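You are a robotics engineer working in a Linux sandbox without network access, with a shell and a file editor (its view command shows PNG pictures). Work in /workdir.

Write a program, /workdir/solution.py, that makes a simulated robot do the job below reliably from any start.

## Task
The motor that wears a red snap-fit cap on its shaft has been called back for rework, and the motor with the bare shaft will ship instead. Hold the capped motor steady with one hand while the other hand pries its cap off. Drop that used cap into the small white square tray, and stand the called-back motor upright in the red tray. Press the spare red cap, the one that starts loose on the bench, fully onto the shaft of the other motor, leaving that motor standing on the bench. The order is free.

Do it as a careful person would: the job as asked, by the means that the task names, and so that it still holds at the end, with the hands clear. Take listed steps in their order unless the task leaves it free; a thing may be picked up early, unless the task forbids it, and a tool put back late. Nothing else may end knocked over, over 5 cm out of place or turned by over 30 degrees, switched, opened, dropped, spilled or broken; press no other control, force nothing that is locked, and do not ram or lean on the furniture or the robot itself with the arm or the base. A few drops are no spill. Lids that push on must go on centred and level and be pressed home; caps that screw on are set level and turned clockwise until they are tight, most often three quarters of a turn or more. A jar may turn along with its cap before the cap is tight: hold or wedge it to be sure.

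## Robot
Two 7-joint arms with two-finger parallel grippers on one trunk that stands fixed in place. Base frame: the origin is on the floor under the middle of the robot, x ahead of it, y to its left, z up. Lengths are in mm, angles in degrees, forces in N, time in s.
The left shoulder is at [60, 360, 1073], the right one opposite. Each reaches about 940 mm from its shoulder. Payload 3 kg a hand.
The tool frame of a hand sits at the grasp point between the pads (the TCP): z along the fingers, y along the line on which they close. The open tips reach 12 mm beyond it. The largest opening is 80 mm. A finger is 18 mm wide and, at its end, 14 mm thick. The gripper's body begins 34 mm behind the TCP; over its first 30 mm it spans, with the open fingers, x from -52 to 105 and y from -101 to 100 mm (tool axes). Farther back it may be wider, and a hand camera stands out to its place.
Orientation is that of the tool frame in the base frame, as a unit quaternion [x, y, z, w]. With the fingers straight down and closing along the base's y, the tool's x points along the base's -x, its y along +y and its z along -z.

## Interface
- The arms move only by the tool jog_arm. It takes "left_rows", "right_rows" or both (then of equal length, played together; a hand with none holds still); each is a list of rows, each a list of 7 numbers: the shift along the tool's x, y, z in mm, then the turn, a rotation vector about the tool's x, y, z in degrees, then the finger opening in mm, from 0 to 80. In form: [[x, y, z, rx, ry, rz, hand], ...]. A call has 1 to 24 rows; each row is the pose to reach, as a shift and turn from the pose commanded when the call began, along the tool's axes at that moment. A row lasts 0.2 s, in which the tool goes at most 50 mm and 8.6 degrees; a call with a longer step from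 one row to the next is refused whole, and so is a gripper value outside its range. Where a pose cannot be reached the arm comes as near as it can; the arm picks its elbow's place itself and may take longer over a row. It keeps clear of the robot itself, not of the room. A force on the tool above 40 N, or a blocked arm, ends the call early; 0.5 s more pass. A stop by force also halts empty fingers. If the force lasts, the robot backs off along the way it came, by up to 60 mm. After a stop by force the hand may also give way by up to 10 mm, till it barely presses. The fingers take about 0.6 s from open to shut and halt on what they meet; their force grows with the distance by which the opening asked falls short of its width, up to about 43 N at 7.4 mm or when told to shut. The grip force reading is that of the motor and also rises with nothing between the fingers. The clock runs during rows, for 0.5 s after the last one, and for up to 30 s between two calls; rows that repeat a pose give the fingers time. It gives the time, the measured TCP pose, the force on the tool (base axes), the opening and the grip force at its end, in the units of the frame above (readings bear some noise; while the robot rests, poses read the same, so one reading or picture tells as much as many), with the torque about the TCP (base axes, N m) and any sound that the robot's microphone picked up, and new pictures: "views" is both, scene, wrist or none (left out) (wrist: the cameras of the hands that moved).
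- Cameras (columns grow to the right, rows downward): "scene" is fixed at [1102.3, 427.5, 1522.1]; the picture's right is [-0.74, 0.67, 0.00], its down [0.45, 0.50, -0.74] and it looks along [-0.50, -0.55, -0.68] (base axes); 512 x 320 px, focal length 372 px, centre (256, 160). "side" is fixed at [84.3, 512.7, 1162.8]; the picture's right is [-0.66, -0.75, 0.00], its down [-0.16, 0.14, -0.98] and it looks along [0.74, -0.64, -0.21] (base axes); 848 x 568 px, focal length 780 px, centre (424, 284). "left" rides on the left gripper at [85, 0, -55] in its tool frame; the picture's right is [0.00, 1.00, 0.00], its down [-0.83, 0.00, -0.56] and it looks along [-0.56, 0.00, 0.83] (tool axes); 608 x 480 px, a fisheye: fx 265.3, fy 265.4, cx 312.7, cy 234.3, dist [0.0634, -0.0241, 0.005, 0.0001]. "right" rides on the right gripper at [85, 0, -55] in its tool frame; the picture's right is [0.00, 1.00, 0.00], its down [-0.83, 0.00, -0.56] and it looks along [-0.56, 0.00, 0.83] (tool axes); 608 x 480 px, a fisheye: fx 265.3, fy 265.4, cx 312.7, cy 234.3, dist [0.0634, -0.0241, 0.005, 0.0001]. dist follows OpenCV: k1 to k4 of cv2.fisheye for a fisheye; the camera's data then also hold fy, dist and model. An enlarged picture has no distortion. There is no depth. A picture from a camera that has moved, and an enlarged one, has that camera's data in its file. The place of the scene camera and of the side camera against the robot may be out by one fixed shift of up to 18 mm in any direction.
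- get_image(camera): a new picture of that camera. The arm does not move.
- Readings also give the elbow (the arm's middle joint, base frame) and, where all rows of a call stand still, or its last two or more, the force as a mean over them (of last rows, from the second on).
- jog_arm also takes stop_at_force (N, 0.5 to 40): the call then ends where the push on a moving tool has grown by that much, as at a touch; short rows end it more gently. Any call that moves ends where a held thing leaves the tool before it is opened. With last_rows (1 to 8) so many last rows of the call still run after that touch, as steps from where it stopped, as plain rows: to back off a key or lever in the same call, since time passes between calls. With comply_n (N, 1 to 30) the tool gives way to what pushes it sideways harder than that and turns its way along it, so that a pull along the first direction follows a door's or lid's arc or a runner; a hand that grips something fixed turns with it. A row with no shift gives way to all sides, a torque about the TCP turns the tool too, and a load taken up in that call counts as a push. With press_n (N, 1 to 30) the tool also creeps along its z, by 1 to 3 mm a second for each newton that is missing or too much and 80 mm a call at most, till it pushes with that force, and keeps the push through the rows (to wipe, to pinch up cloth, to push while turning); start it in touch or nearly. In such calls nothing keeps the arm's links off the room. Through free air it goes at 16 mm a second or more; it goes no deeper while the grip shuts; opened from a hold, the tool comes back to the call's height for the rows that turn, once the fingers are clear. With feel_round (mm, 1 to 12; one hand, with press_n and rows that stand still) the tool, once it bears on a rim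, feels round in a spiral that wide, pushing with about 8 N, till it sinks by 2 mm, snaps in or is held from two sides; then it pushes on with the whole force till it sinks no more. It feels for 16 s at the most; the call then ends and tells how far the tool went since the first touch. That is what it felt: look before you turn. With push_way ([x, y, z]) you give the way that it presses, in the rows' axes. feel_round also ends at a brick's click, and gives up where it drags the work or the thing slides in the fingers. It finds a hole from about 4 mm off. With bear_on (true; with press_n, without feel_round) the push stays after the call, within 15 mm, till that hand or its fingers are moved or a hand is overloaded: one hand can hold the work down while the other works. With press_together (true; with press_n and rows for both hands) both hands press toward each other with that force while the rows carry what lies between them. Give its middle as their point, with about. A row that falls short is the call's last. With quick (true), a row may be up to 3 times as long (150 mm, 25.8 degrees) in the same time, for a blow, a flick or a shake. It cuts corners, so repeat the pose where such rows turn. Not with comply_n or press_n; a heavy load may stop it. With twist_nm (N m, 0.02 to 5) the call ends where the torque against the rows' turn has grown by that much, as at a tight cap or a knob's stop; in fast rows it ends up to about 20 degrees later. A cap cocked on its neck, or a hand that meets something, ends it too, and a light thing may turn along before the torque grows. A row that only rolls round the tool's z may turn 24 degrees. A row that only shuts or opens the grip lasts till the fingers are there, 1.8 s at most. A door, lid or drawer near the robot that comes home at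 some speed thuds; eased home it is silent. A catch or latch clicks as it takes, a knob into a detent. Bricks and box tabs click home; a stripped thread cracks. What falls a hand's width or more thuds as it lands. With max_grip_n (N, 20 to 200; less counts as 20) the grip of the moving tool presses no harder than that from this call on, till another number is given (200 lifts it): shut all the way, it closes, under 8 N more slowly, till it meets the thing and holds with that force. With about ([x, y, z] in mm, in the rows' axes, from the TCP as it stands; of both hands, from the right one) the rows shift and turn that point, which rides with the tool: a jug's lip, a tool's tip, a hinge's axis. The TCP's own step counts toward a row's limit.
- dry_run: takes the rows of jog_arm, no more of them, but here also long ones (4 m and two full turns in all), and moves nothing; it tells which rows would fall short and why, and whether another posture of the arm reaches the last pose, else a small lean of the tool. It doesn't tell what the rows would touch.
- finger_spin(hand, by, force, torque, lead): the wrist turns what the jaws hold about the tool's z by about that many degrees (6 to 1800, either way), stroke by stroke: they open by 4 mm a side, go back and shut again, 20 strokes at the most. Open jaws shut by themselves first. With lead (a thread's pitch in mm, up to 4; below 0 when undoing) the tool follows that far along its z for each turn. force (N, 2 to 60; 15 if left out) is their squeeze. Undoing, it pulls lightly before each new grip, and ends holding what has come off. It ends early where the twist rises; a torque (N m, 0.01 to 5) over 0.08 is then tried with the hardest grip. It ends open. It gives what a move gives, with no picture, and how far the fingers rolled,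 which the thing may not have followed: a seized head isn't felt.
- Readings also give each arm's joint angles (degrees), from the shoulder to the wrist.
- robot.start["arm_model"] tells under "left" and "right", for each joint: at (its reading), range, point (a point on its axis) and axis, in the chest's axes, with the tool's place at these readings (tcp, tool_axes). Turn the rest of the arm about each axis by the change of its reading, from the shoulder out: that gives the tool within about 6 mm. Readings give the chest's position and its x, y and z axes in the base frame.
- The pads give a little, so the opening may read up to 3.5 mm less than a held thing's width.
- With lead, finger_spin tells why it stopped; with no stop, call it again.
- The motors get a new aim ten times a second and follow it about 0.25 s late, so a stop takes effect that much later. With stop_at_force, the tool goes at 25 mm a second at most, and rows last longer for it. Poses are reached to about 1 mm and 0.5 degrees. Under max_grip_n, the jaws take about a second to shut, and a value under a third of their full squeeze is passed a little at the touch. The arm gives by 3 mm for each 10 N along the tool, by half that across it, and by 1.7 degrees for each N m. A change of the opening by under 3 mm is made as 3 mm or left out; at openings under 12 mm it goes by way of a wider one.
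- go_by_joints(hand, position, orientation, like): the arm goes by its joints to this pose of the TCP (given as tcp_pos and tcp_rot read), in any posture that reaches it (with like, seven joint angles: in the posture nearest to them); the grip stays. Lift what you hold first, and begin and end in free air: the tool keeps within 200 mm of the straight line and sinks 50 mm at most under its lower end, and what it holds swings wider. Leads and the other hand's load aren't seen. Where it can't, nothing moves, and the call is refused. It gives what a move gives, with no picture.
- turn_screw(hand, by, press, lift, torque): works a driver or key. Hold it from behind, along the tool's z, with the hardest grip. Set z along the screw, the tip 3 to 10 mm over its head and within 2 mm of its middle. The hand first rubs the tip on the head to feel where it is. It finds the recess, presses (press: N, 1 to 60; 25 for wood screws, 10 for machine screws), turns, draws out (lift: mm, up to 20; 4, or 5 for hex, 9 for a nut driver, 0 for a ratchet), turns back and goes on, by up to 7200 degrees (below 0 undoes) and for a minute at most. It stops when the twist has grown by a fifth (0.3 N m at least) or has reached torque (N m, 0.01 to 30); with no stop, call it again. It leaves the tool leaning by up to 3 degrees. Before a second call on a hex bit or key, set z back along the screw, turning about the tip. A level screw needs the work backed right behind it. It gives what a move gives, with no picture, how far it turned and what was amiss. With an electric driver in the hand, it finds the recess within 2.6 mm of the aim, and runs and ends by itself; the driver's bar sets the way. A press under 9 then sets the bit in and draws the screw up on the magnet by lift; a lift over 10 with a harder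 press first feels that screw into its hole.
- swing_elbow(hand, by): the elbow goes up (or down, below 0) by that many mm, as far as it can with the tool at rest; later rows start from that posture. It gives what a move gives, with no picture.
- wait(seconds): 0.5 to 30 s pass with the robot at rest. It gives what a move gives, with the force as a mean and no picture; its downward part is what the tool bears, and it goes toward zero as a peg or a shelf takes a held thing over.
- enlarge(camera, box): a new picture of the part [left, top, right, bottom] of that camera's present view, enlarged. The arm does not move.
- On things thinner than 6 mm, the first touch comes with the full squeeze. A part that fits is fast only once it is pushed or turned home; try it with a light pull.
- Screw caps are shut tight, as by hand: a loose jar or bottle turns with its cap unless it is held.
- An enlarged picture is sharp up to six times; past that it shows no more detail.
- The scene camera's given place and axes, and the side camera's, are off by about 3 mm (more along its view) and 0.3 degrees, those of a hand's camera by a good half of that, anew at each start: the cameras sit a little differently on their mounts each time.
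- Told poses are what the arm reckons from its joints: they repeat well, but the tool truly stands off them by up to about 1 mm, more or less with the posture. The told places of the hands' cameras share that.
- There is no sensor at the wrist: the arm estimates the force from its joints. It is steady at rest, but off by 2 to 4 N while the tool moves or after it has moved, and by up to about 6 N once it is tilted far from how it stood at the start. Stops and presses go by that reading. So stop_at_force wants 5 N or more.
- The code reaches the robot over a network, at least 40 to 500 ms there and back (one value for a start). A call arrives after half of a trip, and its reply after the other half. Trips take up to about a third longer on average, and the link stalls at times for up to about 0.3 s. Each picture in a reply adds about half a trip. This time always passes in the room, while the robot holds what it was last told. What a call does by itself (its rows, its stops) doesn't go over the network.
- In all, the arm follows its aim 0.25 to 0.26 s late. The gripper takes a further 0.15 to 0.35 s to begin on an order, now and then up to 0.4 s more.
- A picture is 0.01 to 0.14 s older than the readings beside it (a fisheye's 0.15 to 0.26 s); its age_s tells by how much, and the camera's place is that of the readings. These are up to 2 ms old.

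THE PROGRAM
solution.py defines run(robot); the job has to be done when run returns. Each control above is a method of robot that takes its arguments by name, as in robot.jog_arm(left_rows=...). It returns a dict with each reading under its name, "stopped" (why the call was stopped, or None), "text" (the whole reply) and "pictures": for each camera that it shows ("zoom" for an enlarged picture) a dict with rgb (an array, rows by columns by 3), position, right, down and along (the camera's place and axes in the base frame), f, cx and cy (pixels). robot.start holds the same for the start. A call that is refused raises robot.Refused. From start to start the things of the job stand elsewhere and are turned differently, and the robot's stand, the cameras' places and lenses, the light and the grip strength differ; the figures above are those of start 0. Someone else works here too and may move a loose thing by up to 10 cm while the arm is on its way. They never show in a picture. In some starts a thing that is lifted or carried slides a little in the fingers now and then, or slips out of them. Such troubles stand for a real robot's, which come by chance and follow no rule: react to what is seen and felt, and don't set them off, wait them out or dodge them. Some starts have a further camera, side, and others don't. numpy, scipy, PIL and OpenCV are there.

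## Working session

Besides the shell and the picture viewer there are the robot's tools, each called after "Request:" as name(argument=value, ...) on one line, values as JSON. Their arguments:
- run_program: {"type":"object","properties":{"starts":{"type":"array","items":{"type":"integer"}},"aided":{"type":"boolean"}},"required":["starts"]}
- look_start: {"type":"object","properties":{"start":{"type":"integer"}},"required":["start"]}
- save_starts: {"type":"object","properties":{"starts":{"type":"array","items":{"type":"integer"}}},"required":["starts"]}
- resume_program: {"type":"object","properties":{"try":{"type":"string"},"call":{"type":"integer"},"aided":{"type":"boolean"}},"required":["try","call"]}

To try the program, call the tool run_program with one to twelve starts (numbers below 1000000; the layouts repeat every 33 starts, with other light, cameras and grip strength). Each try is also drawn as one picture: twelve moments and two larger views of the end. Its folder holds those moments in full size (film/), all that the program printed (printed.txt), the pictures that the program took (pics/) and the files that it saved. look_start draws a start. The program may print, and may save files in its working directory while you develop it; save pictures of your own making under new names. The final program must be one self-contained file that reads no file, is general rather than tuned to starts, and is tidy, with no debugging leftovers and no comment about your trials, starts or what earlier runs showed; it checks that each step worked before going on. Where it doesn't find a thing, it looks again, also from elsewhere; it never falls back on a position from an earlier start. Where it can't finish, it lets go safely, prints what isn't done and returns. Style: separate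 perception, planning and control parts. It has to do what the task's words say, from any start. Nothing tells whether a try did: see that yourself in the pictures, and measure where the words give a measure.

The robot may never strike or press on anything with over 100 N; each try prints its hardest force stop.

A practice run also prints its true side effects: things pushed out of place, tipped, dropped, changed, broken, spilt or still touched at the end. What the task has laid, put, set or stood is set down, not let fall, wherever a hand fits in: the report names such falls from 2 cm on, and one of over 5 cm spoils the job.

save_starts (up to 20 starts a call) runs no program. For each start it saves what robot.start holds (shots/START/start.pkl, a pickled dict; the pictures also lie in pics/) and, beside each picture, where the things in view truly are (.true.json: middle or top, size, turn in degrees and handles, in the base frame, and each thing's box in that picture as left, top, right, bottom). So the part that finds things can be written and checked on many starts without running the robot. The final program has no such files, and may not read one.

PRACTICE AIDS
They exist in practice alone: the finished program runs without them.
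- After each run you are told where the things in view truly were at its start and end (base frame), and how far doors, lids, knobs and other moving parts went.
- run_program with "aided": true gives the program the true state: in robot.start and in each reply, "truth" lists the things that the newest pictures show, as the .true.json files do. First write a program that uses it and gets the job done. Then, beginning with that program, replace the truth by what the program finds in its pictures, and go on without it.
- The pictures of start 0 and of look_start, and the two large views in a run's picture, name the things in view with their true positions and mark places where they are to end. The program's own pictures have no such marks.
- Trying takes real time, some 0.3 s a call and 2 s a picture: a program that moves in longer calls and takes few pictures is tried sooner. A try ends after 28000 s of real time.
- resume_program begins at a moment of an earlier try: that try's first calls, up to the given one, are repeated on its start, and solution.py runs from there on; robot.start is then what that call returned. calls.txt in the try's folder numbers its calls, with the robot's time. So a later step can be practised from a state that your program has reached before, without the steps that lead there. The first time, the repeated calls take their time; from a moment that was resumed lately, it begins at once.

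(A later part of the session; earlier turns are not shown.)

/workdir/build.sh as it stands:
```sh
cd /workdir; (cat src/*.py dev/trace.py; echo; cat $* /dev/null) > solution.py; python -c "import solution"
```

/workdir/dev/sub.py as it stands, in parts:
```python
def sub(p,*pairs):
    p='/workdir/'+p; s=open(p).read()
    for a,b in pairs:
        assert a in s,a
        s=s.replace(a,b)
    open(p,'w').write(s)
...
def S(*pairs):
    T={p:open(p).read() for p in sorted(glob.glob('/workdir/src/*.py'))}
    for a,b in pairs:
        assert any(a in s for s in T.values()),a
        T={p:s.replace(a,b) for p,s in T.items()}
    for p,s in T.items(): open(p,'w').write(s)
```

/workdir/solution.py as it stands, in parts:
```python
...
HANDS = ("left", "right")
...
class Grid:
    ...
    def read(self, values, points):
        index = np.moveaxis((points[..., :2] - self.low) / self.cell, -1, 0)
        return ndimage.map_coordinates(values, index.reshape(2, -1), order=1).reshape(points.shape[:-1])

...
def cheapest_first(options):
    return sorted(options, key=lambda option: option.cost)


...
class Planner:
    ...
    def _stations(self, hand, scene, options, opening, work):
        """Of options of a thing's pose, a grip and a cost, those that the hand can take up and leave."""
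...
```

```bash
cd /workdir && sh build.sh dev/seed.py; cat /tmp/mc3/* | cut -c1-110
```

```text
OK  spare [ 837. -111.  814.] by 2 d8 a7 80s start 100_0:
  rework l [870. 163. 874.] az22 lean45A h67 c1.2 o80 -> None l [720. 118. 875.] az9 lean45A h67 c1.4 tilt0 z6
  pry l [728. 131. 874.] az-81 lean68A h67 c1.2 / r [730. 117. 916.] az89 lean68A h17 c1.1 o34 -> cup r [ 813.
  rework r [721. 118. 876.] az9 lean30A h67 c1.0 o80 -> tray r [878. -46. 878.] az18 lean30A h67 c3.2 tilt0 z7
  DRAG tray [-7. 37.  0.] r [813. -71. 846.] az-42 lean40A h40 c9.0 5s
  spare r [ 838. -110.  823.] az55 lean15B h14 c3.2 o34 -> None r [699.   1. 823.] az135 lean15B h14 c1.9 tilt
  spare l [698.   2. 823.] az-45 lean23B h14 c5.9 o34 -> shipping l [ 691. -147.  912.] az-79 lean67A h14 c1.0
BAD used [ 880. -155.  814.] by 2 d11 a-43 7s start 100_1:
  rework l [870. 163. 873.] az22 lean53A h67 c1.3 o80 -> tray l [877. -41. 877.] az-12 lean52A h67 c3.6 tilt0 
  UNDONE 4s
OK  spare [772. 133. 808.] by 2 d-3 a-1 23s start 101_0:
  pry l [670. 190. 868.] az-63 lean67A h67 c1.2 / r [675. 178. 909.] az107 lean60A h17 c1.6 o34 -> cup r [ 729
  rework l [683. 185. 869.] az-153 lean30A h67 c1.2 o80 -> tray l [837. 165. 872.] az-86 lean30A h67 c2.9 tilt
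  DRAG tray [29. 24.  0.] l [765. 186. 841.] az-86 lean40A h40 c3.3 7s
  spare l [769. 132. 817.] az3 lean23B h14 c6.3 o34 -> shipping l [666.  45. 907.] az-115 lean67A h14 c0.9 til
OK  used [ 668. -115.  808.] by 3 d23 a43 19s start 101_1:
  rework l [683. 185. 869.] az-153 lean30A h67 c1.2 o80 -> tray l [837. 165. 872.] az-86 lean30A h67 c2.9 tilt
  DRAG cup [  7. -37.   0.] r [ 679. -197.  838.] az-73 lean10A h35 c1.0 10s
  used r [ 669. -115.  815.] az-30 lean8A h14 c2.6 o34 -> cup r [ 739. -221.  831.] az-40 lean8A h14 c5.0 tilt
OK  spare [655. 564. 802.] by 2 d19 a32 56s start 103_0:
  rework l [522. 518. 863.] az-122 lean37A h67 c1.1 o80 -> None l [670. 270. 864.] az-91 lean38A h67 c0.8 tilt
  pry r [670. 249. 862.] az89 lean68A h67 c1.5 / l [670. 263. 904.] az-81 lean60A h17 c0.9 o34 -> cup l [882. 
  rework l [670. 269. 864.] az-91 lean30A h67 c1.0 o80 -> tray l [643. 696. 868.] az-76 lean30A h67 c2.2 tilt0
  DRAG tray [-36.  13.   0.] l [659. 603. 837.] az44 lean30A h40 c3.4 6s
  spare l [652. 565. 811.] az-14 lean8B h14 c11.1 o34 -> shipping l [734. 421. 900.] az83 lean83A h14 c0.9 til
OK  used [901. 315. 802.] by 3 d10 a43 10s start 103_1:
  rework l [522. 518. 864.] az-122 lean30A h67 c1.1 o80 -> tray l [640. 695. 868.] az-61 lean30A h67 c2.1 tilt
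  DRAG cup [-36. -13.   0.] l [901. 295. 832.] az-33 lean20B h35 c2.8 3s
  used l [900. 314. 811.] az-66 lean38A h14 c8.7 o34 -> cup l [856. 221. 842.] az-56 lean42A h14 c8.4 tilt90 z
OK  used [750. 164. 800.] by 2 d11 a30 15s start 104_1:
  rework l [714.  92. 862.] az9 lean30A h67 c1.0 o80 -> tray l [832. 130. 866.] az22 lean30A h67 c2.0 tilt0 z7
  DRAG tray [19. 33.  0.] l [767. 174. 834.] az-83 lean40A h40 c2.7 6s
  used r [751. 164. 809.] az37 lean30B h14 c6.5 o34 -> cup r [ 881. -367.  823.] az-60 lean30B h14 c7.9 tilt90
OK  spare [818. 105. 798.] by 2 d-2 a2 40s start 108_0:
  rework l [836. 204. 859.] az15 lean38A h67 c1.2 o80 -> None l [680.  99. 860.] az8 lean38A h67 c1.1 tilt0 z6
  pry l [688. 111. 858.] az-82 lean75A h67 c1.3 / r [689.  97. 900.] az78 lean60A h17 c1.3 o34 -> cup r [ 879.
  rework l [689. 110. 859.] az-82 lean52A h67 c1.1 o80 -> tray l [904.  69. 862.] az-59 lean52A h67 c3.4 tilt0
  DRAG tray [29. 24.  0.] l [815.  95. 831.] az-89 lean40A h40 c4.1 6s
  spare l [815. 105. 807.] az3 lean23B h14 c6.0 o34 -> shipping l [730. -43. 897.] az-101 lean67A h14 c1.0 til
OK  used [ 925. -343.  800.] by 3 d22 a29 42s start 109_1:
  rework l [714.  31. 860.] az-116 lean53A h67 c1.3 o80 -> tray l [863. -20. 863.] az-66 lean52A h67 c3.7 tilt
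  DRAG cup [-29. -24.   0.] r [ 787. -386.  830.] az-52 lean10A h35 c1.0 4s
  used r [ 923. -342.  809.] az-23 lean23A h14 c10.3 o34 -> cup r [ 803. -379.  825.] az160 lean8B h14 c4.7 ti
OK  spare [856. 111. 802.] by 2 d16 a43 76s start 110_0:
  pry l [701.  41. 862.] az-112 lean67A h67 c1.7 / r [697.  28. 903.] az78 lean68A h17 c1.1 o34 -> cup r [ 732
  rework r [688.  34. 863.] az-22 lean38A h67 c1.0 o80 -> tray r [856.  -5. 867.] az-1 lean38A h67 c2.1 tilt0 
  DRAG tray [ -7. -37.   0.] r [796. -52. 836.] az89 lean40A h40 c2.7 5s
  spare l [857. 110. 811.] az-48 lean15B h14 c5.2 o34 -> None l [650. -21. 811.] az-92 lean15B h14 c1.6 tilt90
  spare r [650. -23. 811.] az88 lean23B h14 c5.9 o34 -> shipping r [ 555. -293.  900.] az-111 lean67A h14 c0.8
OK  used [863. 226. 808.] by 2 d1 a1 124s start 112_1:
  rework l [695. 189. 868.] az90 lean30A h67 c1.1 o80 -> tray l [832. 141. 871.] az50 lean30A h67 c3.0 tilt0 z
  DRAG tray [  7. -37.   0.] r [771. 106. 840.] az95 lean40A h40 c6.0 3s
  used l [863. 229. 817.] az-84 lean30A h14 c3.7 o34 -> None l [643. 111. 817.] az-170 lean30A h14 c1.9 tilt90
  used r [642. 110. 815.] az-5 lean0A h14 c2.0 o34 -> cup r [ 804. -241.  830.] az-20 lean15A h14 c5.3 tilt75 
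OK  used [ 797. -336.  816.] by 3 d16 a8 11s start 113_1:
  rework l [784. 331. 877.] az-78 lean30A h67 c1.2 o80 -> tray l [875. 160. 881.] az-70 lean30A h67 c3.9 tilt0
  DRAG cup [29. 24.  0.] r [ 847. -274.  846.] az32 lean10B h35 c2.1 4s
  used r [ 795. -334.  825.] az-49 lean15B h14 c5.4 o34 -> cup r [ 902. -292.  840.] az-40 lean30B h14 c7.5 ti
BAD used [888. 201. 817.] by 2 d13 a40 6s start 114_1:
  rework l [716. 271. 876.] az-103 lean37A h67 c1.0 o80 -> tray l [841. 104. 881.] az-78 lean37A h67 c2.6 tilt
  UNDONE 3s
OK  spare [840. 496. 814.] by 2 d12 a20 18s start 115_0:
  pry l [557. 426. 874.] az-65 lean82A h67 c1.6 / r [562. 413. 916.] az85 lean68A h17 c2.2 o34 -> cup r [565. 
  rework l [571. 420. 876.] az-155 lean38A h67 c0.8 o80 -> tray l [827. 400. 879.] az86 lean38A h67 c2.0 tilt0
  DRAG tray [ 19. -33.   0.] l [731. 381. 848.] az86 lean40A h40 c3.2 4s
  spare l [841. 494. 823.] az106 lean8A h14 c22.8 o34 -> shipping l [781. 131. 913.] az-79 lean83B h14 c7.5 ti
BAD used [943. 331. 814.] by 2 d21 a30 7s start 115_1:
  rework l [571. 420. 876.] az-155 lean38A h67 c0.8 o80 -> tray l [827. 400. 879.] az86 lean38A h67 c2.0 tilt0
  UNDONE 3s
OK  used [ 430. -843.  815.] by 3 d17 a-44 16s start 117_1:
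  rework r [ 561. -397.  877.] az-116 lean30A h67 c1.1 o80 -> tray r [ 704. -527.  880.] az-115 lean30A h67 c1
  DRAG cup [-19. -33.   0.] r [ 380. -862.  846.] az-137 lean20B h35 c4.1 5s
  used r [ 430. -845.  822.] az0 lean0B h14 c2.9 o34 -> cup r [ 380. -951.  846.] az-140 lean45A h14 c6.8 tilt
BAD spare [907. 131. 808.] by 2 d11 a5 17s start 119_0:
  pry l [758. 249. 870.] az-117 lean45A h67 c2.5 / r [750. 233. 910.] az73 lean75A h17 c1.7 o34 -> cup r [ 601
  rework l [746. 227. 870.] az63 lean38A h67 c1.0 o80 -> tray l [880.  46. 872.] az-3 lean37A h67 c2.2 tilt0 z
  UNDONE 3s
OK  used [843. 140. 808.] by 2 d16 a42 11s start 119_1:
  rework l [746. 227. 870.] az63 lean38A h67 c1.0 o80 -> tray l [880.  46. 872.] az-3 lean37A h67 c2.2 tilt0 z
  DRAG tray [ 19. -33.   0.] r [836. -20. 840.] az-3 lean40A h40 c2.5 5s
  used l [842. 142. 817.] az-51 lean15B h14 c3.4 o34 -> cup l [ 581. -387.  856.] az-60 lean45A h14 c12.1 tilt
OK  spare [591. 718. 805.] by 2 d14 a30 41s start 120_0:
  rework l [380. 826. 866.] az-47 lean37A h67 c0.9 o80 -> None l [582. 410. 866.] az-100 lean38A h67 c0.8 tilt
  pry r [578. 389. 865.] az80 lean68A h67 c2.5 / l [580. 403. 906.] az-100 lean60A h17 c1.0 o34 -> cup l [731.
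  rework l [589. 398. 866.] az170 lean30A h67 c1.1 o80 -> tray l [548. 790. 870.] az140 lean30A h67 c1.8 tilt0
  DRAG tray [-7. 37.  0.] l [453. 748. 839.] az-40 lean40A h40 c3.2 5s
  spare l [595. 717. 813.] az170 lean45A h14 c16.2 o34 -> shipping l [333. 650. 904.] az-55 lean45B h14 c2.9 t
OK  spare [ 871. -118.  816.] by 2 d12 a-33 39s start 121_0:
  pry l [791. 171. 877.] az-101 lean52A h67 c2.1 / r [788. 158. 917.] az79 lean83A h17 c1.8 o34 -> cup r [ 831
  rework l [787. 151. 878.] az79 lean45A h67 c1.5 o80 -> tray l [888.  -5. 882.] az-17 lean45A h67 c3.3 tilt0 
  DRAG tray [ 7. 37.  0.] l [901.  89. 851.] az-17 lean40A h40 c6.2 4s
  spare r [ 869. -119.  825.] az40 lean15B h14 c10.2 o34 -> shipping r [ 646. -181.  915.] az-78 lean75A h14 c
OK  used [ 627. -380.  816.] by 3 d12 a-36 17s start 123_1:
  rework l [706. 118. 878.] az34 lean45A h67 c0.9 o80 -> tray l [867.  49. 880.] az13 lean45A h67 c2.8 tilt0 z
  DRAG cup [36. 13.  0.] r [ 747. -339.  845.] az-65 lean10A h35 c1.0 7s
  used r [ 629. -381.  823.] az0 lean0B h14 c3.2 o34 -> cup r [ 735. -350.  838.] az0 lean0B h14 c5.0 tilt90 z
OK  spare [790. 117. 799.] by 2 d7 a-20 22s start 124_0:
  pry l [761. 224. 860.] az-118 lean60A h67 c2.8 / r [755. 212. 901.] az72 lean68A h17 c1.9 o34 -> cup r [ 661
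  rework l [752. 206. 861.] az62 lean30A h67 c1.1 o80 -> tray l [887.  84. 864.] az-2 lean30A h67 c2.5 tilt0 z
  DRAG tray [36. 13.  0.] l [804. 123. 832.] az-92 lean40A h40 c3.4 7s
  spare l [790. 115. 808.] az53 lean8A h14 c25.2 o34 -> shipping l [686.   8. 897.] az-81 lean82B h14 c8.5 til
OK  spare [775.  65. 801.] by 2 d18 a-41 27s start 125_0:
  pry l [726. 217. 862.] az-83 lean45A h67 c2.2 / r [728. 199. 902.] az97 lean83A h17 c2.5 o34 -> cup r [ 729.
  rework l [727. 211. 862.] az-83 lean37A h67 c1.1 o80 -> tray l [866.  68. 865.] az-70 lean37A h67 c4.1 tilt0
  DRAG tray [ 19. -33.   0.] r [794.  35. 834.] az80 lean40A h40 c4.5 6s
  spare l [773.  68. 810.] az-51 lean23B h14 c7.3 o34 -> shipping l [624. -63. 900.] az-88 lean67A h14 c0.9 ti
OK  used [ 648. -415.  801.] by 3 d17 a-26 19s start 125_1:
  rework l [727. 211. 862.] az-83 lean37A h67 c1.1 o80 -> tray l [866.  68. 865.] az-70 lean37A h67 c4.1 tilt0
  DRAG cup [36. 13.  0.] r [ 784. -413.  831.] az-74 lean30A h35 c1.7 5s
  used r [ 649. -415.  810.] az-10 lean15B h14 c2.9 o34 -> cup r [ 768. -417.  826.] az-60 lean15B h14 c5.6 ti
OK  spare [778. 184. 797.] by 2 d8 a-10 67s start 126_0:
  pry l [694. 307. 858.] az-124 lean52A h67 c2.1 / r [684. 291. 898.] az76 lean68A h17 c1.5 o34 -> cup r [ 914
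  rework l [680. 286. 859.] az56 lean30A h67 c1.0 o80 -> tray l [879. 169. 861.] az19 lean30A h67 c2.2 tilt0 z
  DRAG tray [36. 13.  0.] l [791. 201. 830.] az-86 lean40A h40 c3.5 7s
  spare l [777. 184. 806.] az-6 lean15B h12 c4.8 o41 -> None l [692. 169. 806.] az149 lean5A h12 c1.4 tilt90 z
  spare l [692. 173. 806.] az-121 lean23B h14 c5.8 o34 -> shipping l [701.  -8. 897.] az64 lean68A h14 c1.4 ti
OK  used [ 903. -208.  797.] by 3 d13 a-22 8s start 126_1:
  rework l [680. 286. 858.] az56 lean38A h67 c0.9 o80 -> tray l [878. 169. 861.] az19 lean38A h67 c2.2 tilt0 z
  DRAG cup [-19.  33.   0.] r [899. -77. 827.] az16 lean30A h35 c4.8 3s
  used r [ 895. -209.  805.] az9 lean38A h12 c12.0 o41 -> cup r [914. -89. 838.] az10 lean38A h12 c8.9 tilt90 
BAD used [927. 353. 806.] by 2 d7 a-34 6s start 128_1:
  rework l [781. 408. 868.] az-80 lean30A h67 c1.2 o80 -> tray l [864. 273. 871.] az-69 lean30A h67 c3.3 tilt0
  UNDONE 3s
OK  spare [863.  58. 809.] by 2 d20 a-42 23s start 129_0:
  pry l [740. 166. 869.] az-78 lean52A h67 c3.3 / r [743. 148. 909.] az92 lean75A h17 c1.6 o34 -> cup r [ 601.
  rework r [733. 149. 870.] az12 lean38A h67 c1.2 o80 -> tray r [810. -30. 873.] az-9 lean38A h67 c2.6 tilt0 z
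  DRAG tray [-29. -24.   0.] r [759.  48. 842.] az-9 lean30A h40 c2.2 5s
  spare l [861.  60. 817.] az-66 lean30B h14 c11.1 o34 -> shipping l [ 643. -195.  908.] az-81 lean60A h14 c1.
BAD used [ 671. -459.  809.] by 3 d12 a-27 8s start 129_1:
  rework r [733. 149. 870.] az12 lean38A h67 c1.2 o80 -> tray r [810. -30. 873.] az-9 lean38A h67 c2.6 tilt0 z
  UNDONE 4s
OK  used [869. -31. 810.] by 2 d0 a-3 21s start 130_1:
  rework l [723.  84. 871.] az23 lean45A h67 c1.1 o80 -> tray l [862.  44. 874.] az-1 lean45A h67 c2.7 tilt0 z
  DRAG tray [29. 24.  0.] l [803.  82. 843.] az-91 lean40A h40 c3.4 4s
  shipping r [ 726. -109.  872.] az-45 lean38A h67 c0.9 o80 -> None r [677. -21. 872.] az-70 lean38A h67 c0.6 
  used r [868. -31. 818.] az71 lean52A h14 c10.9 o34 -> cup r [ 692. -326.  832.] az140 lean8A h14 c5.7 tilt13
```

Request:
resume_program(try="034_start194", call=230)

```text
start 194: the program ran to its end; ended at 804 s after 128 calls; force stops 0; side effects: none; picture: runs/037_start194/film.png
truly, at the start (base frame, mm): finished motor middle [782.0, 399.0, 842.0], turned -80.0 degrees; shaft cap middle [781.0, 399.0, 904.0], turned -80.0 degrees; white counting cup middle [778.0, -35.0, 820.0], turned 2.0 degrees; red rework tray top [890.0, 267.0, 804.0], turned -174.0 degrees; finished motor middle [715.0, 88.0, 842.0], turned -81.0 degrees; motor shaft middle [714.0, 88.0, 900.0], turned to 0.0 degrees (shut 0.0, open 360.0); shaft cap middle [884.0, 56.0, 812.0], turned 97.0 degrees
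truly, at the end (base frame, mm): finished motor middle [866.0, 263.0, 846.0], turned -24.0 degrees; shaft cap middle [787.0, -62.0, 812.0], turned -128.0 degrees; white counting cup middle [783.0, -72.0, 820.0], turned 2.0 degrees; finished motor middle [715.0, 88.0, 842.0], turned -82.0 degrees; front carton flap middle [768.0, -450.0, 986.0], turned to 141.8 degrees (shut 0.0, open 150.0)
truly, parts that move: motor shaft turns from 0 (shut) to 360 (open) degrees: 0 at the start, 0 to 0.2 on the way, 0.2 at the end; front carton flap turns from 0 (shut) to 150 (open) degrees: 141.8 at the start, 141.8 to 141.8 on the way, 141.8 at the end; back carton flap turns from 0 (shut) to 150 (open) degrees: 125.8 at the start, 125.8 to 125.8 on the way, 125.8 at the end; packing bench left drawer slides from 0 (shut) to 340 (open) mm: 0 at the start, 0 to 0 on the way, 0 at the end; front carton flap turns from 0 (shut) to 150 (open) degrees: 141.8 at the start, 141.8 to 141.8 on the way, 141.8 at the end; front carton flap turns from 0 (shut) to 150 (open) degrees: 142.2 at the start, 142.2 to 142.2 on the way, 142.2 at the end; blow-off box blow button slides from 0 (shut) to 4 (open) mm: -0 at the start, -0 to -0 on the way, -0 at the end; blow-off box power switch turns from 0 (shut) to 90 (open) degrees: 0 at the start, 0 to 0 on the way, 0 at the end
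['arm_model', 'chest axes', 'chest position', 'left_elbow', 'left_finger_force', 'left_gripper_width', 'left_joint angles', 'left_tcp_pos', 'left_tcp_rot', 'left_wrist_force', 'left_wrist_torque', 'pictures', 'right_elbow', 'right_finger_force', 'right_gripper_width', 'right_joint angles', 'right_tcp_pos', 'right_tcp_rot', 'right_wrist_force', 'right_wrist_torque', 'stopped', 't', 'text'] []
The job is done.
```

```bash
cd /workdir && cat runs/037_start194/log.txt | grep -v glance | cut -c1-160; cat final.py; python final.py; wc -l solution.py; awk 'length>120{print FILENAME": "FNR": "length}' solution.py; grep -n "trace\|pickle\|open(" solution.py; python - <<'E'
import ast,re,collections
s=open('/workdir/solution.py').read(); t=ast.parse(s)
names=collections.Counter(re.findall(r'[A-Za-z_]\w*',s))
print([n for n in {x.name for x in ast.walk(t) if isinstance(x,(ast.FunctionDef,ast.ClassDef))}|{x.id for x in ast.walk(t) if isinstance(x,ast.Name) and isinstance(x.ctx,ast.Store)} if names[n]==1])
E
```

```text
1 t576 survey z799.0 n9 tray[889 266 820] shipping*[714  88 841] rework[865 261 845] cup[778 -36 818] used~[755  44 809]
2 t576 step drag cup [  7. -37.   0.] r [724. -38. 836.] az91 lean10B h35 c1.1
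5 t609 grasp cup [-1.3 -0.4  2.2]
6 t624 step shipping->None l [704.  86. 868.] az9 lean37A h67 c1.2
9 t667 grasp shipping [ 0.5  0.1 -0.2]
11 t680 in hand [-0.5 -0.4  0.2] [0.  0.5 0. ] e0.92
12 t686 set down True [-0.4 -0.1 -0.1] [-1.1  2.1 -5.6]
13 t689 step used->cup r [753.  46. 816.] az-46 lean15A h14 c2.8
16 t706 grasp used [ 0.2 -0.3 -0. ]
18 t720 in hand [1.7 0.7 0. ] [0.  0.9 0. ] e0.95
19 t725 set down False [-0.2 -0.8  0.2] [-1.2 -0.1 -0.3]
20 t729 step shipping->None l [681. 144. 868.] az35 lean38A h67 c0.9
23 t742 grasp shipping [ 0.3  0.5 -0.2]
25 t754 in hand [ 0.  -0.4  0.6] [ 0.   0.3 -0.1] e0.92
26 t760 set down True [-0.9  0.2  0.8] [-1.2  1.8 -5.7]
27 t764 step
28 t787 survey z799.0 n6 tray[889 266 821] shipping*[714  88 841] rework[865 261 845] cup[783 -73 818] used~[788 -62 809]
29 t787 step
"""solution.py from src/, without the trace calls."""
import ast,glob
s=''.join(open(f).read() for f in sorted(glob.glob('/workdir/src/*.py')))
drop=set()
for n in ast.walk(ast.parse(s)):
    if isinstance(n,ast.Expr) and isinstance(n.value,ast.Call) and getattr(n.value.func,'id','')=='trace':
        drop|=set(range(n.lineno,n.end_lineno+1))
s='\n'.join(l for i,l in enumerate(s.split('\n'),1) if i not in drop).rstrip()+'\n'
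ast.parse(s); assert 'trace' not in s
open('/workdir/solution.py','w').write(s)
2196 solution.py
solution.py: 1605: 121
['run', '__matmul__']
```

```bash
cd /workdir && cat > /tmp/e.py <<'E'
exec(open('/workdir/dev/sub.py').read())
S(('''        grasps = cheapest_first(grasp for hand in HANDS for grasp in self._stations(hand, scene, options, opening, name))
''','''        grasps = cheapest_first(grasp for hand in HANDS
                                for grasp in self._stations(hand, scene, options, opening, name))
'''))
E
python /tmp/e.py; python final.py; awk 'length>120{print FILENAME": "FNR": "length}' solution.py; cat src/b2_view.py src/b3_scene.py
```

```text
# =============================================================================
# Perception
# =============================================================================

def ramp(value, zero, one):
    return np.clip((value - zero) / (one - zero), 0, 1)


def usual(values, default):
    """The median of many pixels' values; the default if there are only a few."""
    return float(np.median(values)) if len(values) > 500 else default


def sample(image, uv):
    """Bilinear values of a picture at pixel positions of any array shape."""
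    flat = uv.reshape(-1, 2).astype(np.float32)
    padded = np.resize(flat, (len(flat) // 1024 + 1, 1024, 2))
    values = cv2.remap(image, padded, None, cv2.INTER_LINEAR, borderMode=cv2.BORDER_REPLICATE)
    return values.reshape((-1,) + image.shape[2:])[:len(flat)].reshape(uv.shape[:-1] + image.shape[2:])


def tones_of(rgb):
    """Brightness on a scale on which edges in the shade count as much as edges in the light."""
    return 16 * np.sqrt(np.float32(rgb) + 10)


class View:
    """One picture: its camera, its colour classes, and what the robot hides in it."""

    STRIDE = 4
    FISHEYE_LIMIT = np.radians(62)

    def __init__(self, picture, robot_balls):
        self.rgb = np.ascontiguousarray(picture["rgb"], np.uint8)
        self.size = np.array(self.rgb.shape[1::-1])
        axes = np.column_stack([picture["right"], picture["down"], picture["along"]])
        self.camera = Pose(np.array(picture["position"], float), axes)
        self.eye = self.camera.p
        self.focal = np.array([picture["f"], picture.get("fy", picture["f"])])
        self.centre = np.array([picture["cx"], picture["cy"]]) - 0.5
        self.bend = np.array(picture["dist"]) if picture.get("model") == "fisheye" else None
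        self.robot_balls = robot_balls

    def _bent(self, angle):
        return angle * np.polyval(np.r_[self.bend[::-1], 1], angle ** 2)

    def project(self, points):
        """Pixel positions; far outside the picture for points outside the lens's field."""
        local = self.camera.to_local(points)
        if self.bend is None:
            scale, inside = 1 / np.maximum(local[..., 2], 1), local[..., 2] > 1
        else:
            off_axis = np.hypot(local[..., 0], local[..., 1]) + 1e-9
            angle = np.arctan2(off_axis, local[..., 2])
            scale, inside = self._bent(angle) / off_axis, angle < self.FISHEYE_LIMIT
        return np.where(inside[..., None], self.centre + self.focal * local[..., :2] * scale[..., None], -1e3)

    def rays(self, uv):
        plane = (uv - self.centre) / self.focal
        if self.bend is not None:
            radius = np.linalg.norm(plane, axis=-1, keepdims=True) + 1e-9
            angles = np.linspace(0, 1.5, 150)
            plane = plane * np.tan(np.interp(radius, self._bent(angles), angles)) / radius
        return unit(np.concatenate([plane, np.ones(plane.shape[:-1] + (1,))], -1)) @ self.camera.R.T

    def mm_per_pixel(self, point):
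        return np.linalg.norm(point - self.eye) / self.focal[0]

    @cached_property
    def _robot_depth(self):
        columns, rows = (np.arange(self.STRIDE / 2, n + self.STRIDE, self.STRIDE) for n in self.size)
        rays = self.rays(lattice(columns, rows)).astype(np.float32)
        depth = np.full(len(rays), np.inf, np.float32)
        for *centre, radius in self.robot_balls:
            offset = (centre - self.eye).astype(np.float32)
            radius += 1.0 if radius < 5 else 3.0
            if np.linalg.norm(offset) > radius + 15:
                along = rays @ offset
                hit = (along > 0) & (offset @ offset - along ** 2 < radius ** 2)
                depth[hit] = np.minimum(depth[hit], along[hit])
        return depth.reshape(len(columns), len(rows))

    def locate(self, points):
        """Pixel positions of the points, and which are in the picture and not behind the robot."""
        uv = self.project(points)
        inside = ((uv > 2) & (uv < self.size - 3)).all(-1)
        cell = (np.clip(uv, 0, self.size - 1) / self.STRIDE).astype(int)
        nearer = np.linalg.norm(points - self.eye, axis=-1) < self._robot_depth[cell[..., 0], cell[..., 1]]
        return uv, inside & nearer

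    @cached_property
    def _white(self):
        """A hand camera has the white gripper along its lower edge; else the brightest greys serve."""
        if self.bend is not None:
            width, height = self.size
            return np.median(self.rgb[height - 40:height - 10, width // 2 - 60:width // 2 + 60], (0, 1))
        pixels = self.rgb[::3, ::3].reshape(-1, 3)
        greys = pixels[pixels.min(1) > np.maximum(0.75 * pixels.max(1), 120)]
        return np.median(greys, 0) if len(greys) > 200 else np.full(3, 170.0)

    @cached_property
    def colours(self):
        """How well each pixel fits each colour class, from 0 to 1."""
        log = np.log((cv2.GaussianBlur(np.float32(self.rgb), (0, 0), 0.8) + 6) / np.float32(self._white + 6))
        over_red, over_blue, light = log[..., 1] - log[..., 0], log[..., 1] - log[..., 2], log.max(-1)
        mat = usual(over_blue[(over_red > 0.17) & (over_blue > 0.03)], 0.25)
        floor = max(usual(over_blue[(over_red > 0.05) & (over_blue < mat / 2) & (light > -0.7)], 0.0), -0.16)
        green = np.maximum(ramp(over_red, 0.08, 0.2) * ramp(over_blue, 0.25 * mat, 0.55 * mat),
                           ramp(over_red, 0.2, 0.3))
        green *= ramp((over_blue - floor) / (mat - floor), 0.3, 0.55)
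        red = ramp(-over_red, 0.55, 0.9)
        brown = ramp(-over_red, 0.02, 0.12) * ramp(over_blue, 0.1, 0.2) * (1 - red)
        grey = ramp(np.abs(over_red + 0.02), 0.24, 0.12) * ramp(np.abs(over_blue - 0.02), 0.26, 0.15)
        black = ramp(light, -0.8, -1.1) * ramp(np.abs(over_red - 0.05), 0.4, 0.2)
        dark = np.maximum(black, 0.8 * grey * ramp(light, -0.2, -0.5)) * (1 - green)
        return {"green": green, "red": red, "brown": brown, "pale": grey * ramp(light, -1.15, -0.85), "dark": dark,
                "any": np.full((2, 2), 0.7, np.float32)}

    @cached_property
    def cardboard(self):
        """The larger brown areas."""
        return cv2.morphologyEx(cv2.medianBlur(self.colours["brown"], 5), cv2.MORPH_OPEN, np.ones((11, 11)))

    @cached_property
    def gradients(self):
        tones = cv2.GaussianBlur(tones_of(self.rgb), (0, 0), 1.2 if self.bend is None else 0.7)
        return [cv2.Sobel(tones, cv2.CV_32F, *order, scale=1 / 8) for order in ((1, 0), (0, 1))]


def unhidden(view, points, others):
    """Which points neither a carton nor one of the other things hides from the camera."""
    free = sample(view.cardboard, view.project(points)) < 0.5
    for other in others:
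        eye = other.pose.to_local(view.eye)
        entry = other.shape.entry(eye, other.pose.to_local(points) - eye).min(0)
        hidden = entry < 0.99
        if other.shape.hollow and other.upright and hidden.any():
            at = eye + np.where(hidden, entry, 0)[:, None] * (other.pose.to_local(points) - eye)
            hidden &= (np.abs(at[:, :2]) > other.shape.hollow).any(1)
        free &= ~hidden
    return free


def match_edges(thing, view, reach, others):
    """For points on the thing's edges: the offset in mm to the picture's edge, and its strength.

    Also gives the points, and the direction in space along which each offset counts.
    """
    scale = view.mm_per_pixel(thing.middle)
    pitch = max(1.5 * scale, thing.shape.prisms[0][0] / 25)
    local, runs = thing.shape.edge_points(thing.pose.to_local(view.eye), pitch)
    points, runs = thing.pose.to_world(local), runs @ thing.pose.R.T
    keep = view.locate(points)[1] & unhidden(view, points, others)
    points, runs = points[keep], runs[keep]
    across = unit(np.cross(runs, points - view.eye))
    uv = view.project(points)
    along = unit(view.project(points + 0.1 * runs) - uv)
    normal = along[:, ::-1] * [-1, 1]
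    pixels_per_mm = 10 * np.sum((view.project(points + 0.1 * across) - uv) * normal, 1)
    offsets = np.linspace(-1, 1, 25) * max(reach, 2.5 * scale)
    probes = uv[:, None] + (pixels_per_mm[:, None] * offsets)[..., None] * normal[:, None]
    dx, dy = (sample(g, probes) for g in view.gradients)
    crossing, lengthwise = (np.linalg.norm(dx * d[:, None, :1] + dy * d[:, None, 1:], axis=-1) for d in (normal, along))
    before, here, after = crossing[:, :-2], crossing[:, 1:-1], crossing[:, 2:]
    peak = (here >= before) & (here > after) & (here > 1.5 * lengthwise[:, 1:-1])
    merit = peak * np.sqrt(here) * (1 - 0.6 * np.abs(offsets[1:-1]) / offsets[-1])
    best = (np.arange(len(points)), merit.argmax(1))
    between = (before - after)[best] / np.minimum(2 * (before - 2 * here + after)[best], -1e-6)
    offset = offsets[1:-1][best[1]] + np.clip(between, -0.5, 0.5) * (offsets[1] - offsets[0])
    return offset, peak[best] * ramp(here[best], 1.0, 5.0), points, across


ON_BENCH = (30.0, 30.0, 0.01, 0.01, 0.01, 20.0)    # how far a fit may shift and turn a thing
ANY_HEIGHT = (30.0, 30.0, 10.0, 0.01, 0.01, 20.0)
IN_FINGERS = (5.0, 0.5, 5.0, 0.3, 8.0, 0.3)


def fit(thing, views, freedom=ON_BENCH, reach=5.0, others=(), axes=np.eye(3)):
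    """Move the thing, along and about the given axes, till its edges lie on the pictures' edges."""
    freedom, moved = np.array(freedom), np.zeros(6)
    for search in np.geomspace(reach, 0.7, 9):
        normal, pull = np.diag(1 / freedom ** 2), -moved / freedom ** 2
        if thing.shape is CAP:    # it is round, so it is not turned about its axis
            normal[3:, 3:] += 1e4 * np.outer(thing.axis @ axes, thing.axis @ axes)
        middle = thing.middle
        for view in views:
            offset, strength, points, across = match_edges(thing, view, search, others)
            spread = max(0.4 * search, view.mm_per_pixel(middle))
            weight = strength / (spread ** 2 + offset ** 2) / 4
            effect = np.hstack([across @ axes, np.radians(np.cross(points - middle, across)) @ axes])
            normal += effect.T @ (effect * weight[:, None])
            pull += effect.T @ (weight * offset)
        step = np.linalg.solve(normal, pull)
        moved += step
        swing = from_rotvec(axes @ step[3:])
        thing = thing.at(Pose(middle + axes @ step[:3] + swing @ (thing.pose.p - middle), swing @ thing.pose.R))
    return thing


def colour_match(thing, view, others):
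    """Sum and count of the class values on the thing, the same of its main class beside it, and its share in sight."""
    prism = thing.shape.prisms[0]
    radius = 1.25 * np.linalg.norm([prism[0], prism[1], prism[4] / 2])
    sight = unit(thing.middle - view.eye)
    across = unit(np.cross(sight, [0.6, 0.8, 0.0]))
    steps = np.linspace(-radius, radius, 36)
    rays = thing.middle + lattice(steps, steps) @ [across, np.cross(sight, across)] - view.eye
    entries = thing.shape.entry(thing.pose.to_local(view.eye), rays @ thing.pose.R)
    on = np.isfinite(entries.min(0))
    points = view.eye + rays * np.where(on, entries.min(0), 1.0)[:, None]
    uv, seen = view.locate(points)
    seen &= unhidden(view, points, others)
    values = np.array([sample(view.colours[solid.colour], uv) for solid in thing.shape.solids])
    beside = ndimage.binary_dilation(on.reshape(36, 36), iterations=3).ravel() & ~on
    beside &= (points + 200 * unit(rays))[:, 2] < thing.middle[2] - prism[0]    # not the far background
    inside = values[entries.argmin(0), np.arange(len(rays))][on & seen]
    outside = sample(view.colours[thing.shape.rests[0].colour], uv)[beside & seen]
    return inside.sum(), len(inside), outside.sum(), len(outside), (on & seen).sum() / max(on.sum(), 1)


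@dataclass(frozen=True)
class Evidence:
    edges: float     # share of the edges that the pictures show
    colour: float    # how far the colours agree, on the thing and beside it
    seen: float      # share of the thing that is in sight, in the picture that shows most

    @property
    def score(self):
        return self.edges * max(self.colour, 0.0) * min(self.seen / 0.6, 1.0)


def evidence(thing, views, others=()):
    hits, sums, seen = [np.zeros(1)], np.zeros(4), 0.0
    for view in views:
        slack = max(1.0, 1.6 * view.mm_per_pixel(thing.middle))
        offset, strength, _, _ = match_edges(thing, view, 2 * slack, others)
        hits.append(strength * ramp(np.abs(offset), 1.3 * slack, 0.7 * slack))
        *counts, share = colour_match(thing, view, others)
        sums += np.array(counts) / max(view.mm_per_pixel(thing.middle) / 1.5, 1) ** 3
        seen = max(seen, share)
    colour = sums[0] / max(sums[1], 1) - 0.7 * sums[2] / max(sums[3], 150)
    return Evidence(np.concatenate(hits).mean(), colour, seen)


def snugness(thing, view, others=()):
    """The share of the thing's edges that lie within a fraction of a millimetre of the picture's."""
    offset, strength, _, _ = match_edges(thing, view, 1.0, others)
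    return np.sum(strength * ramp(np.abs(offset), 0.7, 0.2)) / max(len(offset), 1)


def finger_shape(opening):
    """The two fingertips in the tool's frame."""
    solids = []
    for side in (-1, 1):
        def section(half_x, inner, outer):
            return rectangle(half_x, (outer - inner) / 2, (0, side * (opening + inner + outer) / 2))
        solids += [column(section(8.8, 0, 10), -4.2, 10.8, "dark"),
                   column(section(8.8, 10, 14.5), -4.2, 10.8, "pale"),
                   Solid(section(10.5, 17, 25.5), section(9, 7.3, 15.8), -21.2, -4.2, "pale")]
    return Shape(tuple(solids), ((9, 9, 0, -5, 10),), (), 0.0)


def mount_error(picture, tool, opening):
    """How far a hand camera truly sits from its told place, judged by the fingers; in tool axes."""
    view = View(picture, np.zeros((0, 4)))
    tries = []
    for shift in lattice([-2.5, 0, 2.5], [-2.5, 0, 2.5], [0]) @ view.camera.R.T:
        fingers = fit(Thing(finger_shape(opening), tool.shifted(shift)), [view], (5, 5, 5, 0.01, 0.01, 0.01), 2.5)
        tries.append((snugness(fingers, view), -tool.to_local(fingers.pose.p)))
    return max(tries, key=lambda found: found[0])[1]


class Grid:
    """Square cells over a part of the room, seen from above."""

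    def __init__(self, low, high, cell):
        self.low, self.cell = np.array(low, float), cell
        self.xy = np.stack(np.meshgrid(*(np.arange(a, b, cell) for a, b in zip(low, high)), indexing="ij"), -1)

    def at_height(self, z):
        return np.dstack([self.xy, np.full(self.xy.shape[:2], z)])

    def read(self, values, points):
        index = np.moveaxis((points[..., :2] - self.low) / self.cell, -1, 0)
        return ndimage.map_coordinates(values, index.reshape(2, -1), order=1).reshape(points.shape[:-1])

    def colour(self, views, z, name):
        """A colour class on a level plane: its value and whether it is seen, for each view."""
        located = [view.locate(self.at_height(z)) for view in views]
        seen = np.array([seen for _, seen in located])
        return seen * np.array([sample(view.colours[name], uv) for view, (uv, _) in zip(views, located)]), seen


ROOM = ((0.0, -1300.0), (1250.0, 1300.0))


def rough_bench_height(views, below):
    """The level at which the pictures agree best on where the green mat is."""
    grid = Grid(*ROOM, 12.0)

    def discord(z):
        green, seen = grid.colour(views, z, "green")
        count = np.maximum(seen.sum(0), 1)
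        mean = green.sum(0) / count
        return np.sum(seen * (green - mean) ** 2) / max(np.sum(mean * (count - 1)), 1e-6) + (mean.sum() < 500)

    return min(np.arange(below - 450, below - 120, 5.0), key=discord)


class Bench:
    """The bench's height and extent, its bare mat, and the cartons and devices that stand about."""

    CELL, LAYERS = 10.0, 25

    def __init__(self, views, z):
        self.views, self.z = views, z
        self.grid = Grid(*ROOM, self.CELL)
        green, seen = self.grid.colour(views, z, "green")
        share = green.sum(0) / np.maximum(seen.sum(0), 1)
        labels, count = ndimage.label(ndimage.binary_opening(share > 0.6))
        if not count:
            raise Setback("the bench is not in sight")
        sizes = np.bincount(labels.ravel())[1:]
        mat = np.isin(labels, 1 + np.flatnonzero(sizes > 0.1 * sizes.max()))
        hull = cv2.convexHull(np.argwhere(mat)[:, ::-1].astype(np.int32))
        top = cv2.fillConvexPoly(np.zeros(mat.shape, np.uint8), hull, 1) > 0
        self.to_edge = self.CELL * (ndimage.distance_transform_edt(top) - ndimage.distance_transform_edt(~top))
        self.bare = top & (share > 0.3)

    def region(self, margin):
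        cells = self.grid.xy[self.to_edge > -margin]
        return cells.min(0), cells.max(0)

    def inset(self, points):
        """How far inside the bench's edge the points are."""
        return self.grid.read(self.to_edge, points)

    @property
    def _next_door(self):
        """The cells beside and behind the mat, where the devices of the next tables may stand."""
        depths = (self.grid.xy @ heading(toward)[:2] for toward in range(-80, 81, 2))
        depth = max(depths, key=lambda depth: depth[self.to_edge > 0].min())
        return (self.to_edge < -130) & (depth > depth[self.to_edge > 0].min() + 130)

    @cached_property
    def _to_foreign(self):
        masks = [cv2.dilate(cv2.medianBlur(view.colours["brown"], 5), np.ones((7, 7))) for view in self.views]
        near = self.to_edge > -400
        filled = np.zeros(near.shape + (self.LAYERS + 12,), bool)
        for layer in range(2, self.LAYERS):
            points = self.grid.at_height(self.z + layer * self.CELL)[near]
            located = [view.locate(points) for view in self.views]
            votes = sum(seen * (sample(mask, uv) > 0.5) for mask, (uv, seen) in zip(masks, located))
            filled[near, layer] = (votes >= 2) & (votes >= 0.79 * sum(seen for _, seen in located))
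        feet = ndimage.binary_opening(filled[..., 2:6].all(-1) & ~self.bare)
        overhang = ndimage.distance_transform_edt(~feet) * self.CELL
        flaps = 10 + 70 * ramp(np.arange(filled.shape[2]) * self.CELL, 110, 160)
        filled &= overhang[..., None] <= flaps
        filled[self._next_door, :17] = True
        return (ndimage.distance_transform_edt(~filled) * self.CELL).astype(np.float32)

    def to_foreign(self, points):
        """Distance to the nearest carton or device."""
        index = (points - np.r_[self.grid.low, self.z]).reshape(-1, 3).T / self.CELL
        return ndimage.map_coordinates(self._to_foreign, index, order=1, mode="nearest").reshape(points.shape[:-1])


def plan_view(views, grid, z, colour):
    """The views laid over each other on a level plane: edge direction (two channels) and a colour class."""
    total, weights = 0.0, 1e-3
    points = grid.at_height(z)
    for view in views:
        uv, seen = view.locate(points)
        tones = tones_of(sample(view.rgb, uv))
        dx, dy = (cv2.Sobel(tones, cv2.CV_32F, *order, scale=1 / 8) for order in ((0, 1), (1, 0)))
        power = np.sum(dx * dx + dy * dy, -1) + 150
        layers = [np.sum(dx * dx - dy * dy, -1) / power, np.sum(2 * dx * dy, -1) / power,
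                  sample(view.colours[colour], uv)]
        weight = ndimage.binary_erosion(seen) * unit(view.eye - points)[..., 2] ** 3
        total, weights = total + weight * np.array(layers), weights + weight
    return (total / weights).astype(np.float32)


def bench_height(views, below):
    """The level at which the flat things on the mat fall on each other in all views."""
    bench = Bench(views, rough_bench_height(views, below))
    grid = Grid(*bench.region(30), 4.0)
    on_mat = bench.inset(grid.at_height(bench.z)) > -30
    levels = bench.z + np.arange(-28, 13, 2.0)
    sharpness = np.array([np.sum(plan_view(views, grid, z, "green")[:2, on_mat] ** 2) for z in levels])
    return levels[np.argmax(sharpness - np.linspace(sharpness[0], sharpness[-1], len(levels)))]


def stencil(rest, yaw, cell):
    """Kernels that answer to a thing's outlines and colour in a plan view."""
    half = int((np.linalg.norm(rest.outlines[0], axis=1).max() + 12) / cell) + 1
    kernels = np.zeros((3, 2 * half + 1, 2 * half + 1), np.float32)
    outlines = [outline @ turn(UP, yaw)[:2, :2].T / cell + half for outline in rest.outlines]
    starts = np.vstack(outlines)
    runs = np.vstack([np.roll(outline, -1, 0) for outline in outlines]) - starts
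    stops = np.r_[0, np.cumsum(np.linalg.norm(runs, axis=1))]
    marks = np.arange(0.1, stops[-1], 0.3)
    index = np.searchsorted(stops, marks) - 1
    points = starts[index] + unit(runs[index]) * (marks - stops[index])[:, None]
    angle = 2 * np.radians(azimuth(runs[index]))
    for kernel, value in zip(kernels, (-np.cos(angle), -np.sin(angle))):
        np.add.at(kernel, tuple(np.rint(points).astype(int).T), value / len(marks))
    corners = np.rint(16 * outlines[0][:, ::-1]).astype(np.int32)
    inside = cv2.fillConvexPoly(np.zeros(kernels.shape[1:], np.uint8), corners, 1, shift=4) > 0
    beside = ndimage.binary_dilation(inside, iterations=int(10 / cell)) & ~inside
    kernels[2] = inside / inside.sum() - 0.6 * beside / beside.sum()
    return kernels


def proposals(rest, views, region, z, allowed, count):
    """The likeliest poses of a thing that lies in this way on a surface at height z."""
    radius = np.linalg.norm(rest.outlines[0], axis=1).max()
    grid = Grid(*region, float(np.clip(radius / 15, 2.0, 4.0)))
    layers = plan_view(views, grid, z + rest.level, rest.colour)
    yaws = np.arange(0, rest.symmetry, np.degrees(1.8 * grid.cell / radius))
    best, best_yaw = np.full(layers.shape[1:], -1.0), np.zeros(layers.shape[1:])
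    for yaw in yaws:
        answer = sum(cv2.filter2D(layer, -1, kernel, borderType=cv2.BORDER_CONSTANT)
                     for layer, kernel in zip(layers, stencil(rest, yaw, grid.cell)))
        best_yaw[answer > best] = yaw
        best = np.maximum(best, answer)
    peaks = np.argwhere((best == ndimage.maximum_filter(best, int(radius / grid.cell) | 1)) & (best > 0.4))
    peaks = sorted(map(tuple, peaks), key=lambda peak: -best[peak])
    spots = [Pose(np.r_[grid.xy[peak], z], turn(UP, best_yaw[peak])) for peak in peaks]
    return [spot @ rest.pose for spot in spots if allowed(spot.p)][:count]


def seated_cap(motor):
    return Thing(CAP, motor.pose.shifted(CAP_SEAT * motor.axis))


def is_motor(shape):
    return shape in (BARE_MOTOR, CAPPED_MOTOR)


def is_stowed(thing, others):
    return any(other.shape.hollow and other.contains(thing) for other in others)


def hole_vote(cap, view, others):
    """Above zero if the view shows a hole where the cap should have its mouth, below zero if it shows none."""
    facing = -cap.axis @ unit(view.eye - cap.pose.p)
    brightness = []
    for radius in (2.0, 6.2):
        ring = cap.pose.to_world(np.pad(circle(radius), ((0, 0), (0, 1))))
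        uv, seen = view.locate(ring)
        seen &= unhidden(view, ring, others)
        if facing < 0.25 or seen.mean() < 0.5:
            return 0.0
        brightness.append(np.median(sample(view.rgb, uv)[seen, 0]) + 6.0)
    pixels = 8 * facing / view.mm_per_pixel(cap.middle)
    return np.clip(pixels - 2, 0, 20) * np.clip(np.log(brightness[1] / brightness[0]) - 0.15, -0.15, 0.3)


def way_round_vote(cap, view, others):
    """How much the view speaks for a cap that lies this way round: by its hole, and from close by its taper."""
    side_on = view.mm_per_pixel(cap.middle) < 0.3 and abs(cap.axis @ unit(view.eye - cap.middle)) < 0.6
    taper = snugness(fit(cap, [view], reach=1.5, others=others), view, others) if side_on else 0.0
    return hole_vote(cap, view, others) + 10 * taper


def with_true_ends(thing, views, others=()):
    """The thing as the pictures show its ends: a motor capped or bare, a cap with its mouth this way or that."""
    if is_motor(thing.shape):
        capped = evidence(seated_cap(thing), views, others).colour > 0.42
        return Thing(CAPPED_MOTOR if capped else BARE_MOTOR, thing.pose)
    if thing.shape is CAP:
        turned = thing.end_for_end()
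        if sum(way_round_vote(turned, view, others) - way_round_vote(thing, view, others) for view in views) > 0.6:
            return turned
    return thing
```

```bash
cd /workdir && sed -n 90,400p src/c_robot.py
```

```text
        return [np.stack(part, 1) for part in zip(*links)]

    def _tool(self, R, t):
        return R[:, 6] @ self.tool.p + t[:, 6], R[:, 6] @ self.tool.R

    def pose(self, q):
        p, R = self._tool(*self._chain(np.atleast_2d(q))[:2])
        return Pose(p[0], R[0])

    def balls(self, q, opening):
        R, t, _, _ = self._chain(np.atleast_2d(q))
        parts = [placed_balls(hand_balls(opening), *self._tool(R, t))]
        parts += [placed_balls(local, t[:, i], R[:, i]) for i, local in self.link_balls.items()]
        return np.concatenate(parts, 1)

    def may_reach(self, pose):
        """A quick first test: the fingers point downward, and the wrist is within the arm's span."""
        x, y, z = pose.to_local(self.shoulder)
        to_wrist = np.hypot(np.hypot(x, y) - np.hypot(*self.wrist[:2]), z - self.wrist[2])
        return pose.R[2, 2] < -0.1 and to_wrist < self.span

    def slack(self, q):
        """How far the joints are from their limits, in margins."""
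        return (np.minimum(q - self.low, self.high - q) / self.MARGIN).min(-1)

    def _step(self, q, p, R, settle):
        """One damped step toward the poses; also tells which are already met."""
        link_R, link_t, points, axes = self._chain(q)
        at_p, at_R = self._tool(link_R, link_t)
        error = np.hstack([(p - at_p) / self.LEVER, np.radians(to_rotvec(R @ np.swapaxes(at_R, 1, 2)))])
        size = np.linalg.norm(error, axis=1, keepdims=True)
        columns = np.concatenate([np.cross(axes, at_p[:, None] - points) / self.LEVER, axes], 2)
        jacobian = np.swapaxes(columns, 1, 2)
        drift = np.zeros(q.shape + (1,))
        drift[:, 2, 0] = -settle * np.radians(q[:, 2])
        wanted = (error * np.minimum(1, 0.4 / (size + 1e-9)))[..., None] - jacobian @ drift
        damping = (3e-4 + 0.05 * np.minimum(size, 0.4))[..., None] * np.eye(6)
        step = columns @ np.linalg.solve(jacobian @ columns + damping, wanted) + drift
        return q + np.degrees(step[..., 0]), size[:, 0] < 1.5e-3

    def solve(self, poses):
        """Elbow-up postures for many poses, and which of them are good."""
        p, R = stacked(poses)
        q = np.tile([0.0, 30.0, 0.0, 95.0, 0.0, 45.0, 0.0], (len(p), 1))
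        swing = azimuth(p - self.shoulder) - azimuth(self.pose(q[0]).p - self.shoulder)
        q[:, 0] = swing * self.axes[0, 2]
        link_R, link_t, _, axes = self._chain(q)
        at_R = self._tool(link_R, link_t)[1]
        rest = np.swapaxes(at_R, 1, 2) @ R
        roll = np.degrees(np.arctan2(rest[:, 1, 0] - rest[:, 0, 1], rest[:, 0, 0] + rest[:, 1, 1]))
        q[:, 6] = roll * np.sum(axes[:, 6] * at_R[:, :, 2], 1)
        met = np.zeros(len(p), bool)
        busy = np.linalg.norm(p - self.shoulder, axis=1) < self.reach
        for count in range(40):
            if not busy.any():
                break
            q[busy], met[busy] = self._step(q[busy], p[busy], R[busy], 0.15 * (count < 10))
            q[:, :6] = np.clip(q, self.low + 1.3 * self.MARGIN, self.high - 1.3 * self.MARGIN)[:, :6]
            busy &= ~met | (count < 10)
        middle = (self.low[6] + self.high[6]) / 2
        q[:, 6] = middle + wrap(q[:, 6] - middle)
        return q, met & (self.slack(q) > 1)

    def follow(self, q, poses):
        """Postures after a short straight move of each row to its pose, and which are good."""
        p, R = stacked(poses)
        for _ in range(12):
            q, met = self._step(q, p, R, 0.0)
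            q = np.clip(q, self.low + 0.3 * self.MARGIN, self.high - 0.3 * self.MARGIN)
            if met.all():
                break
        return q, met

    def follow_paths(self, start, paths):
        """The postures along paths of equal length, and which of the paths the arm can follow."""
        q, good, postures = np.tile(start, (len(paths), 1)), np.ones(len(paths), bool), []
        for poses in zip(*paths):
            if good.any():
                q[good], good[good] = self.follow(q[good], list(itertools.compress(poses, good)))
            postures.append(q.copy())
        return np.stack(postures, 1), good

    def yaw_between(self, start, goal):
        """About how far the tool turns round the vertical from one posture to the other."""
        return np.mean(self._chain(np.linspace(start, goal, 5))[3][..., 2] @ (goal - start))
```

```bash
cd /workdir && python final.py && md5sum solution.py && grep -c trace solution.py
```

```text
1e8291b5013f0382f009f602d529d849  solution.py
0
```

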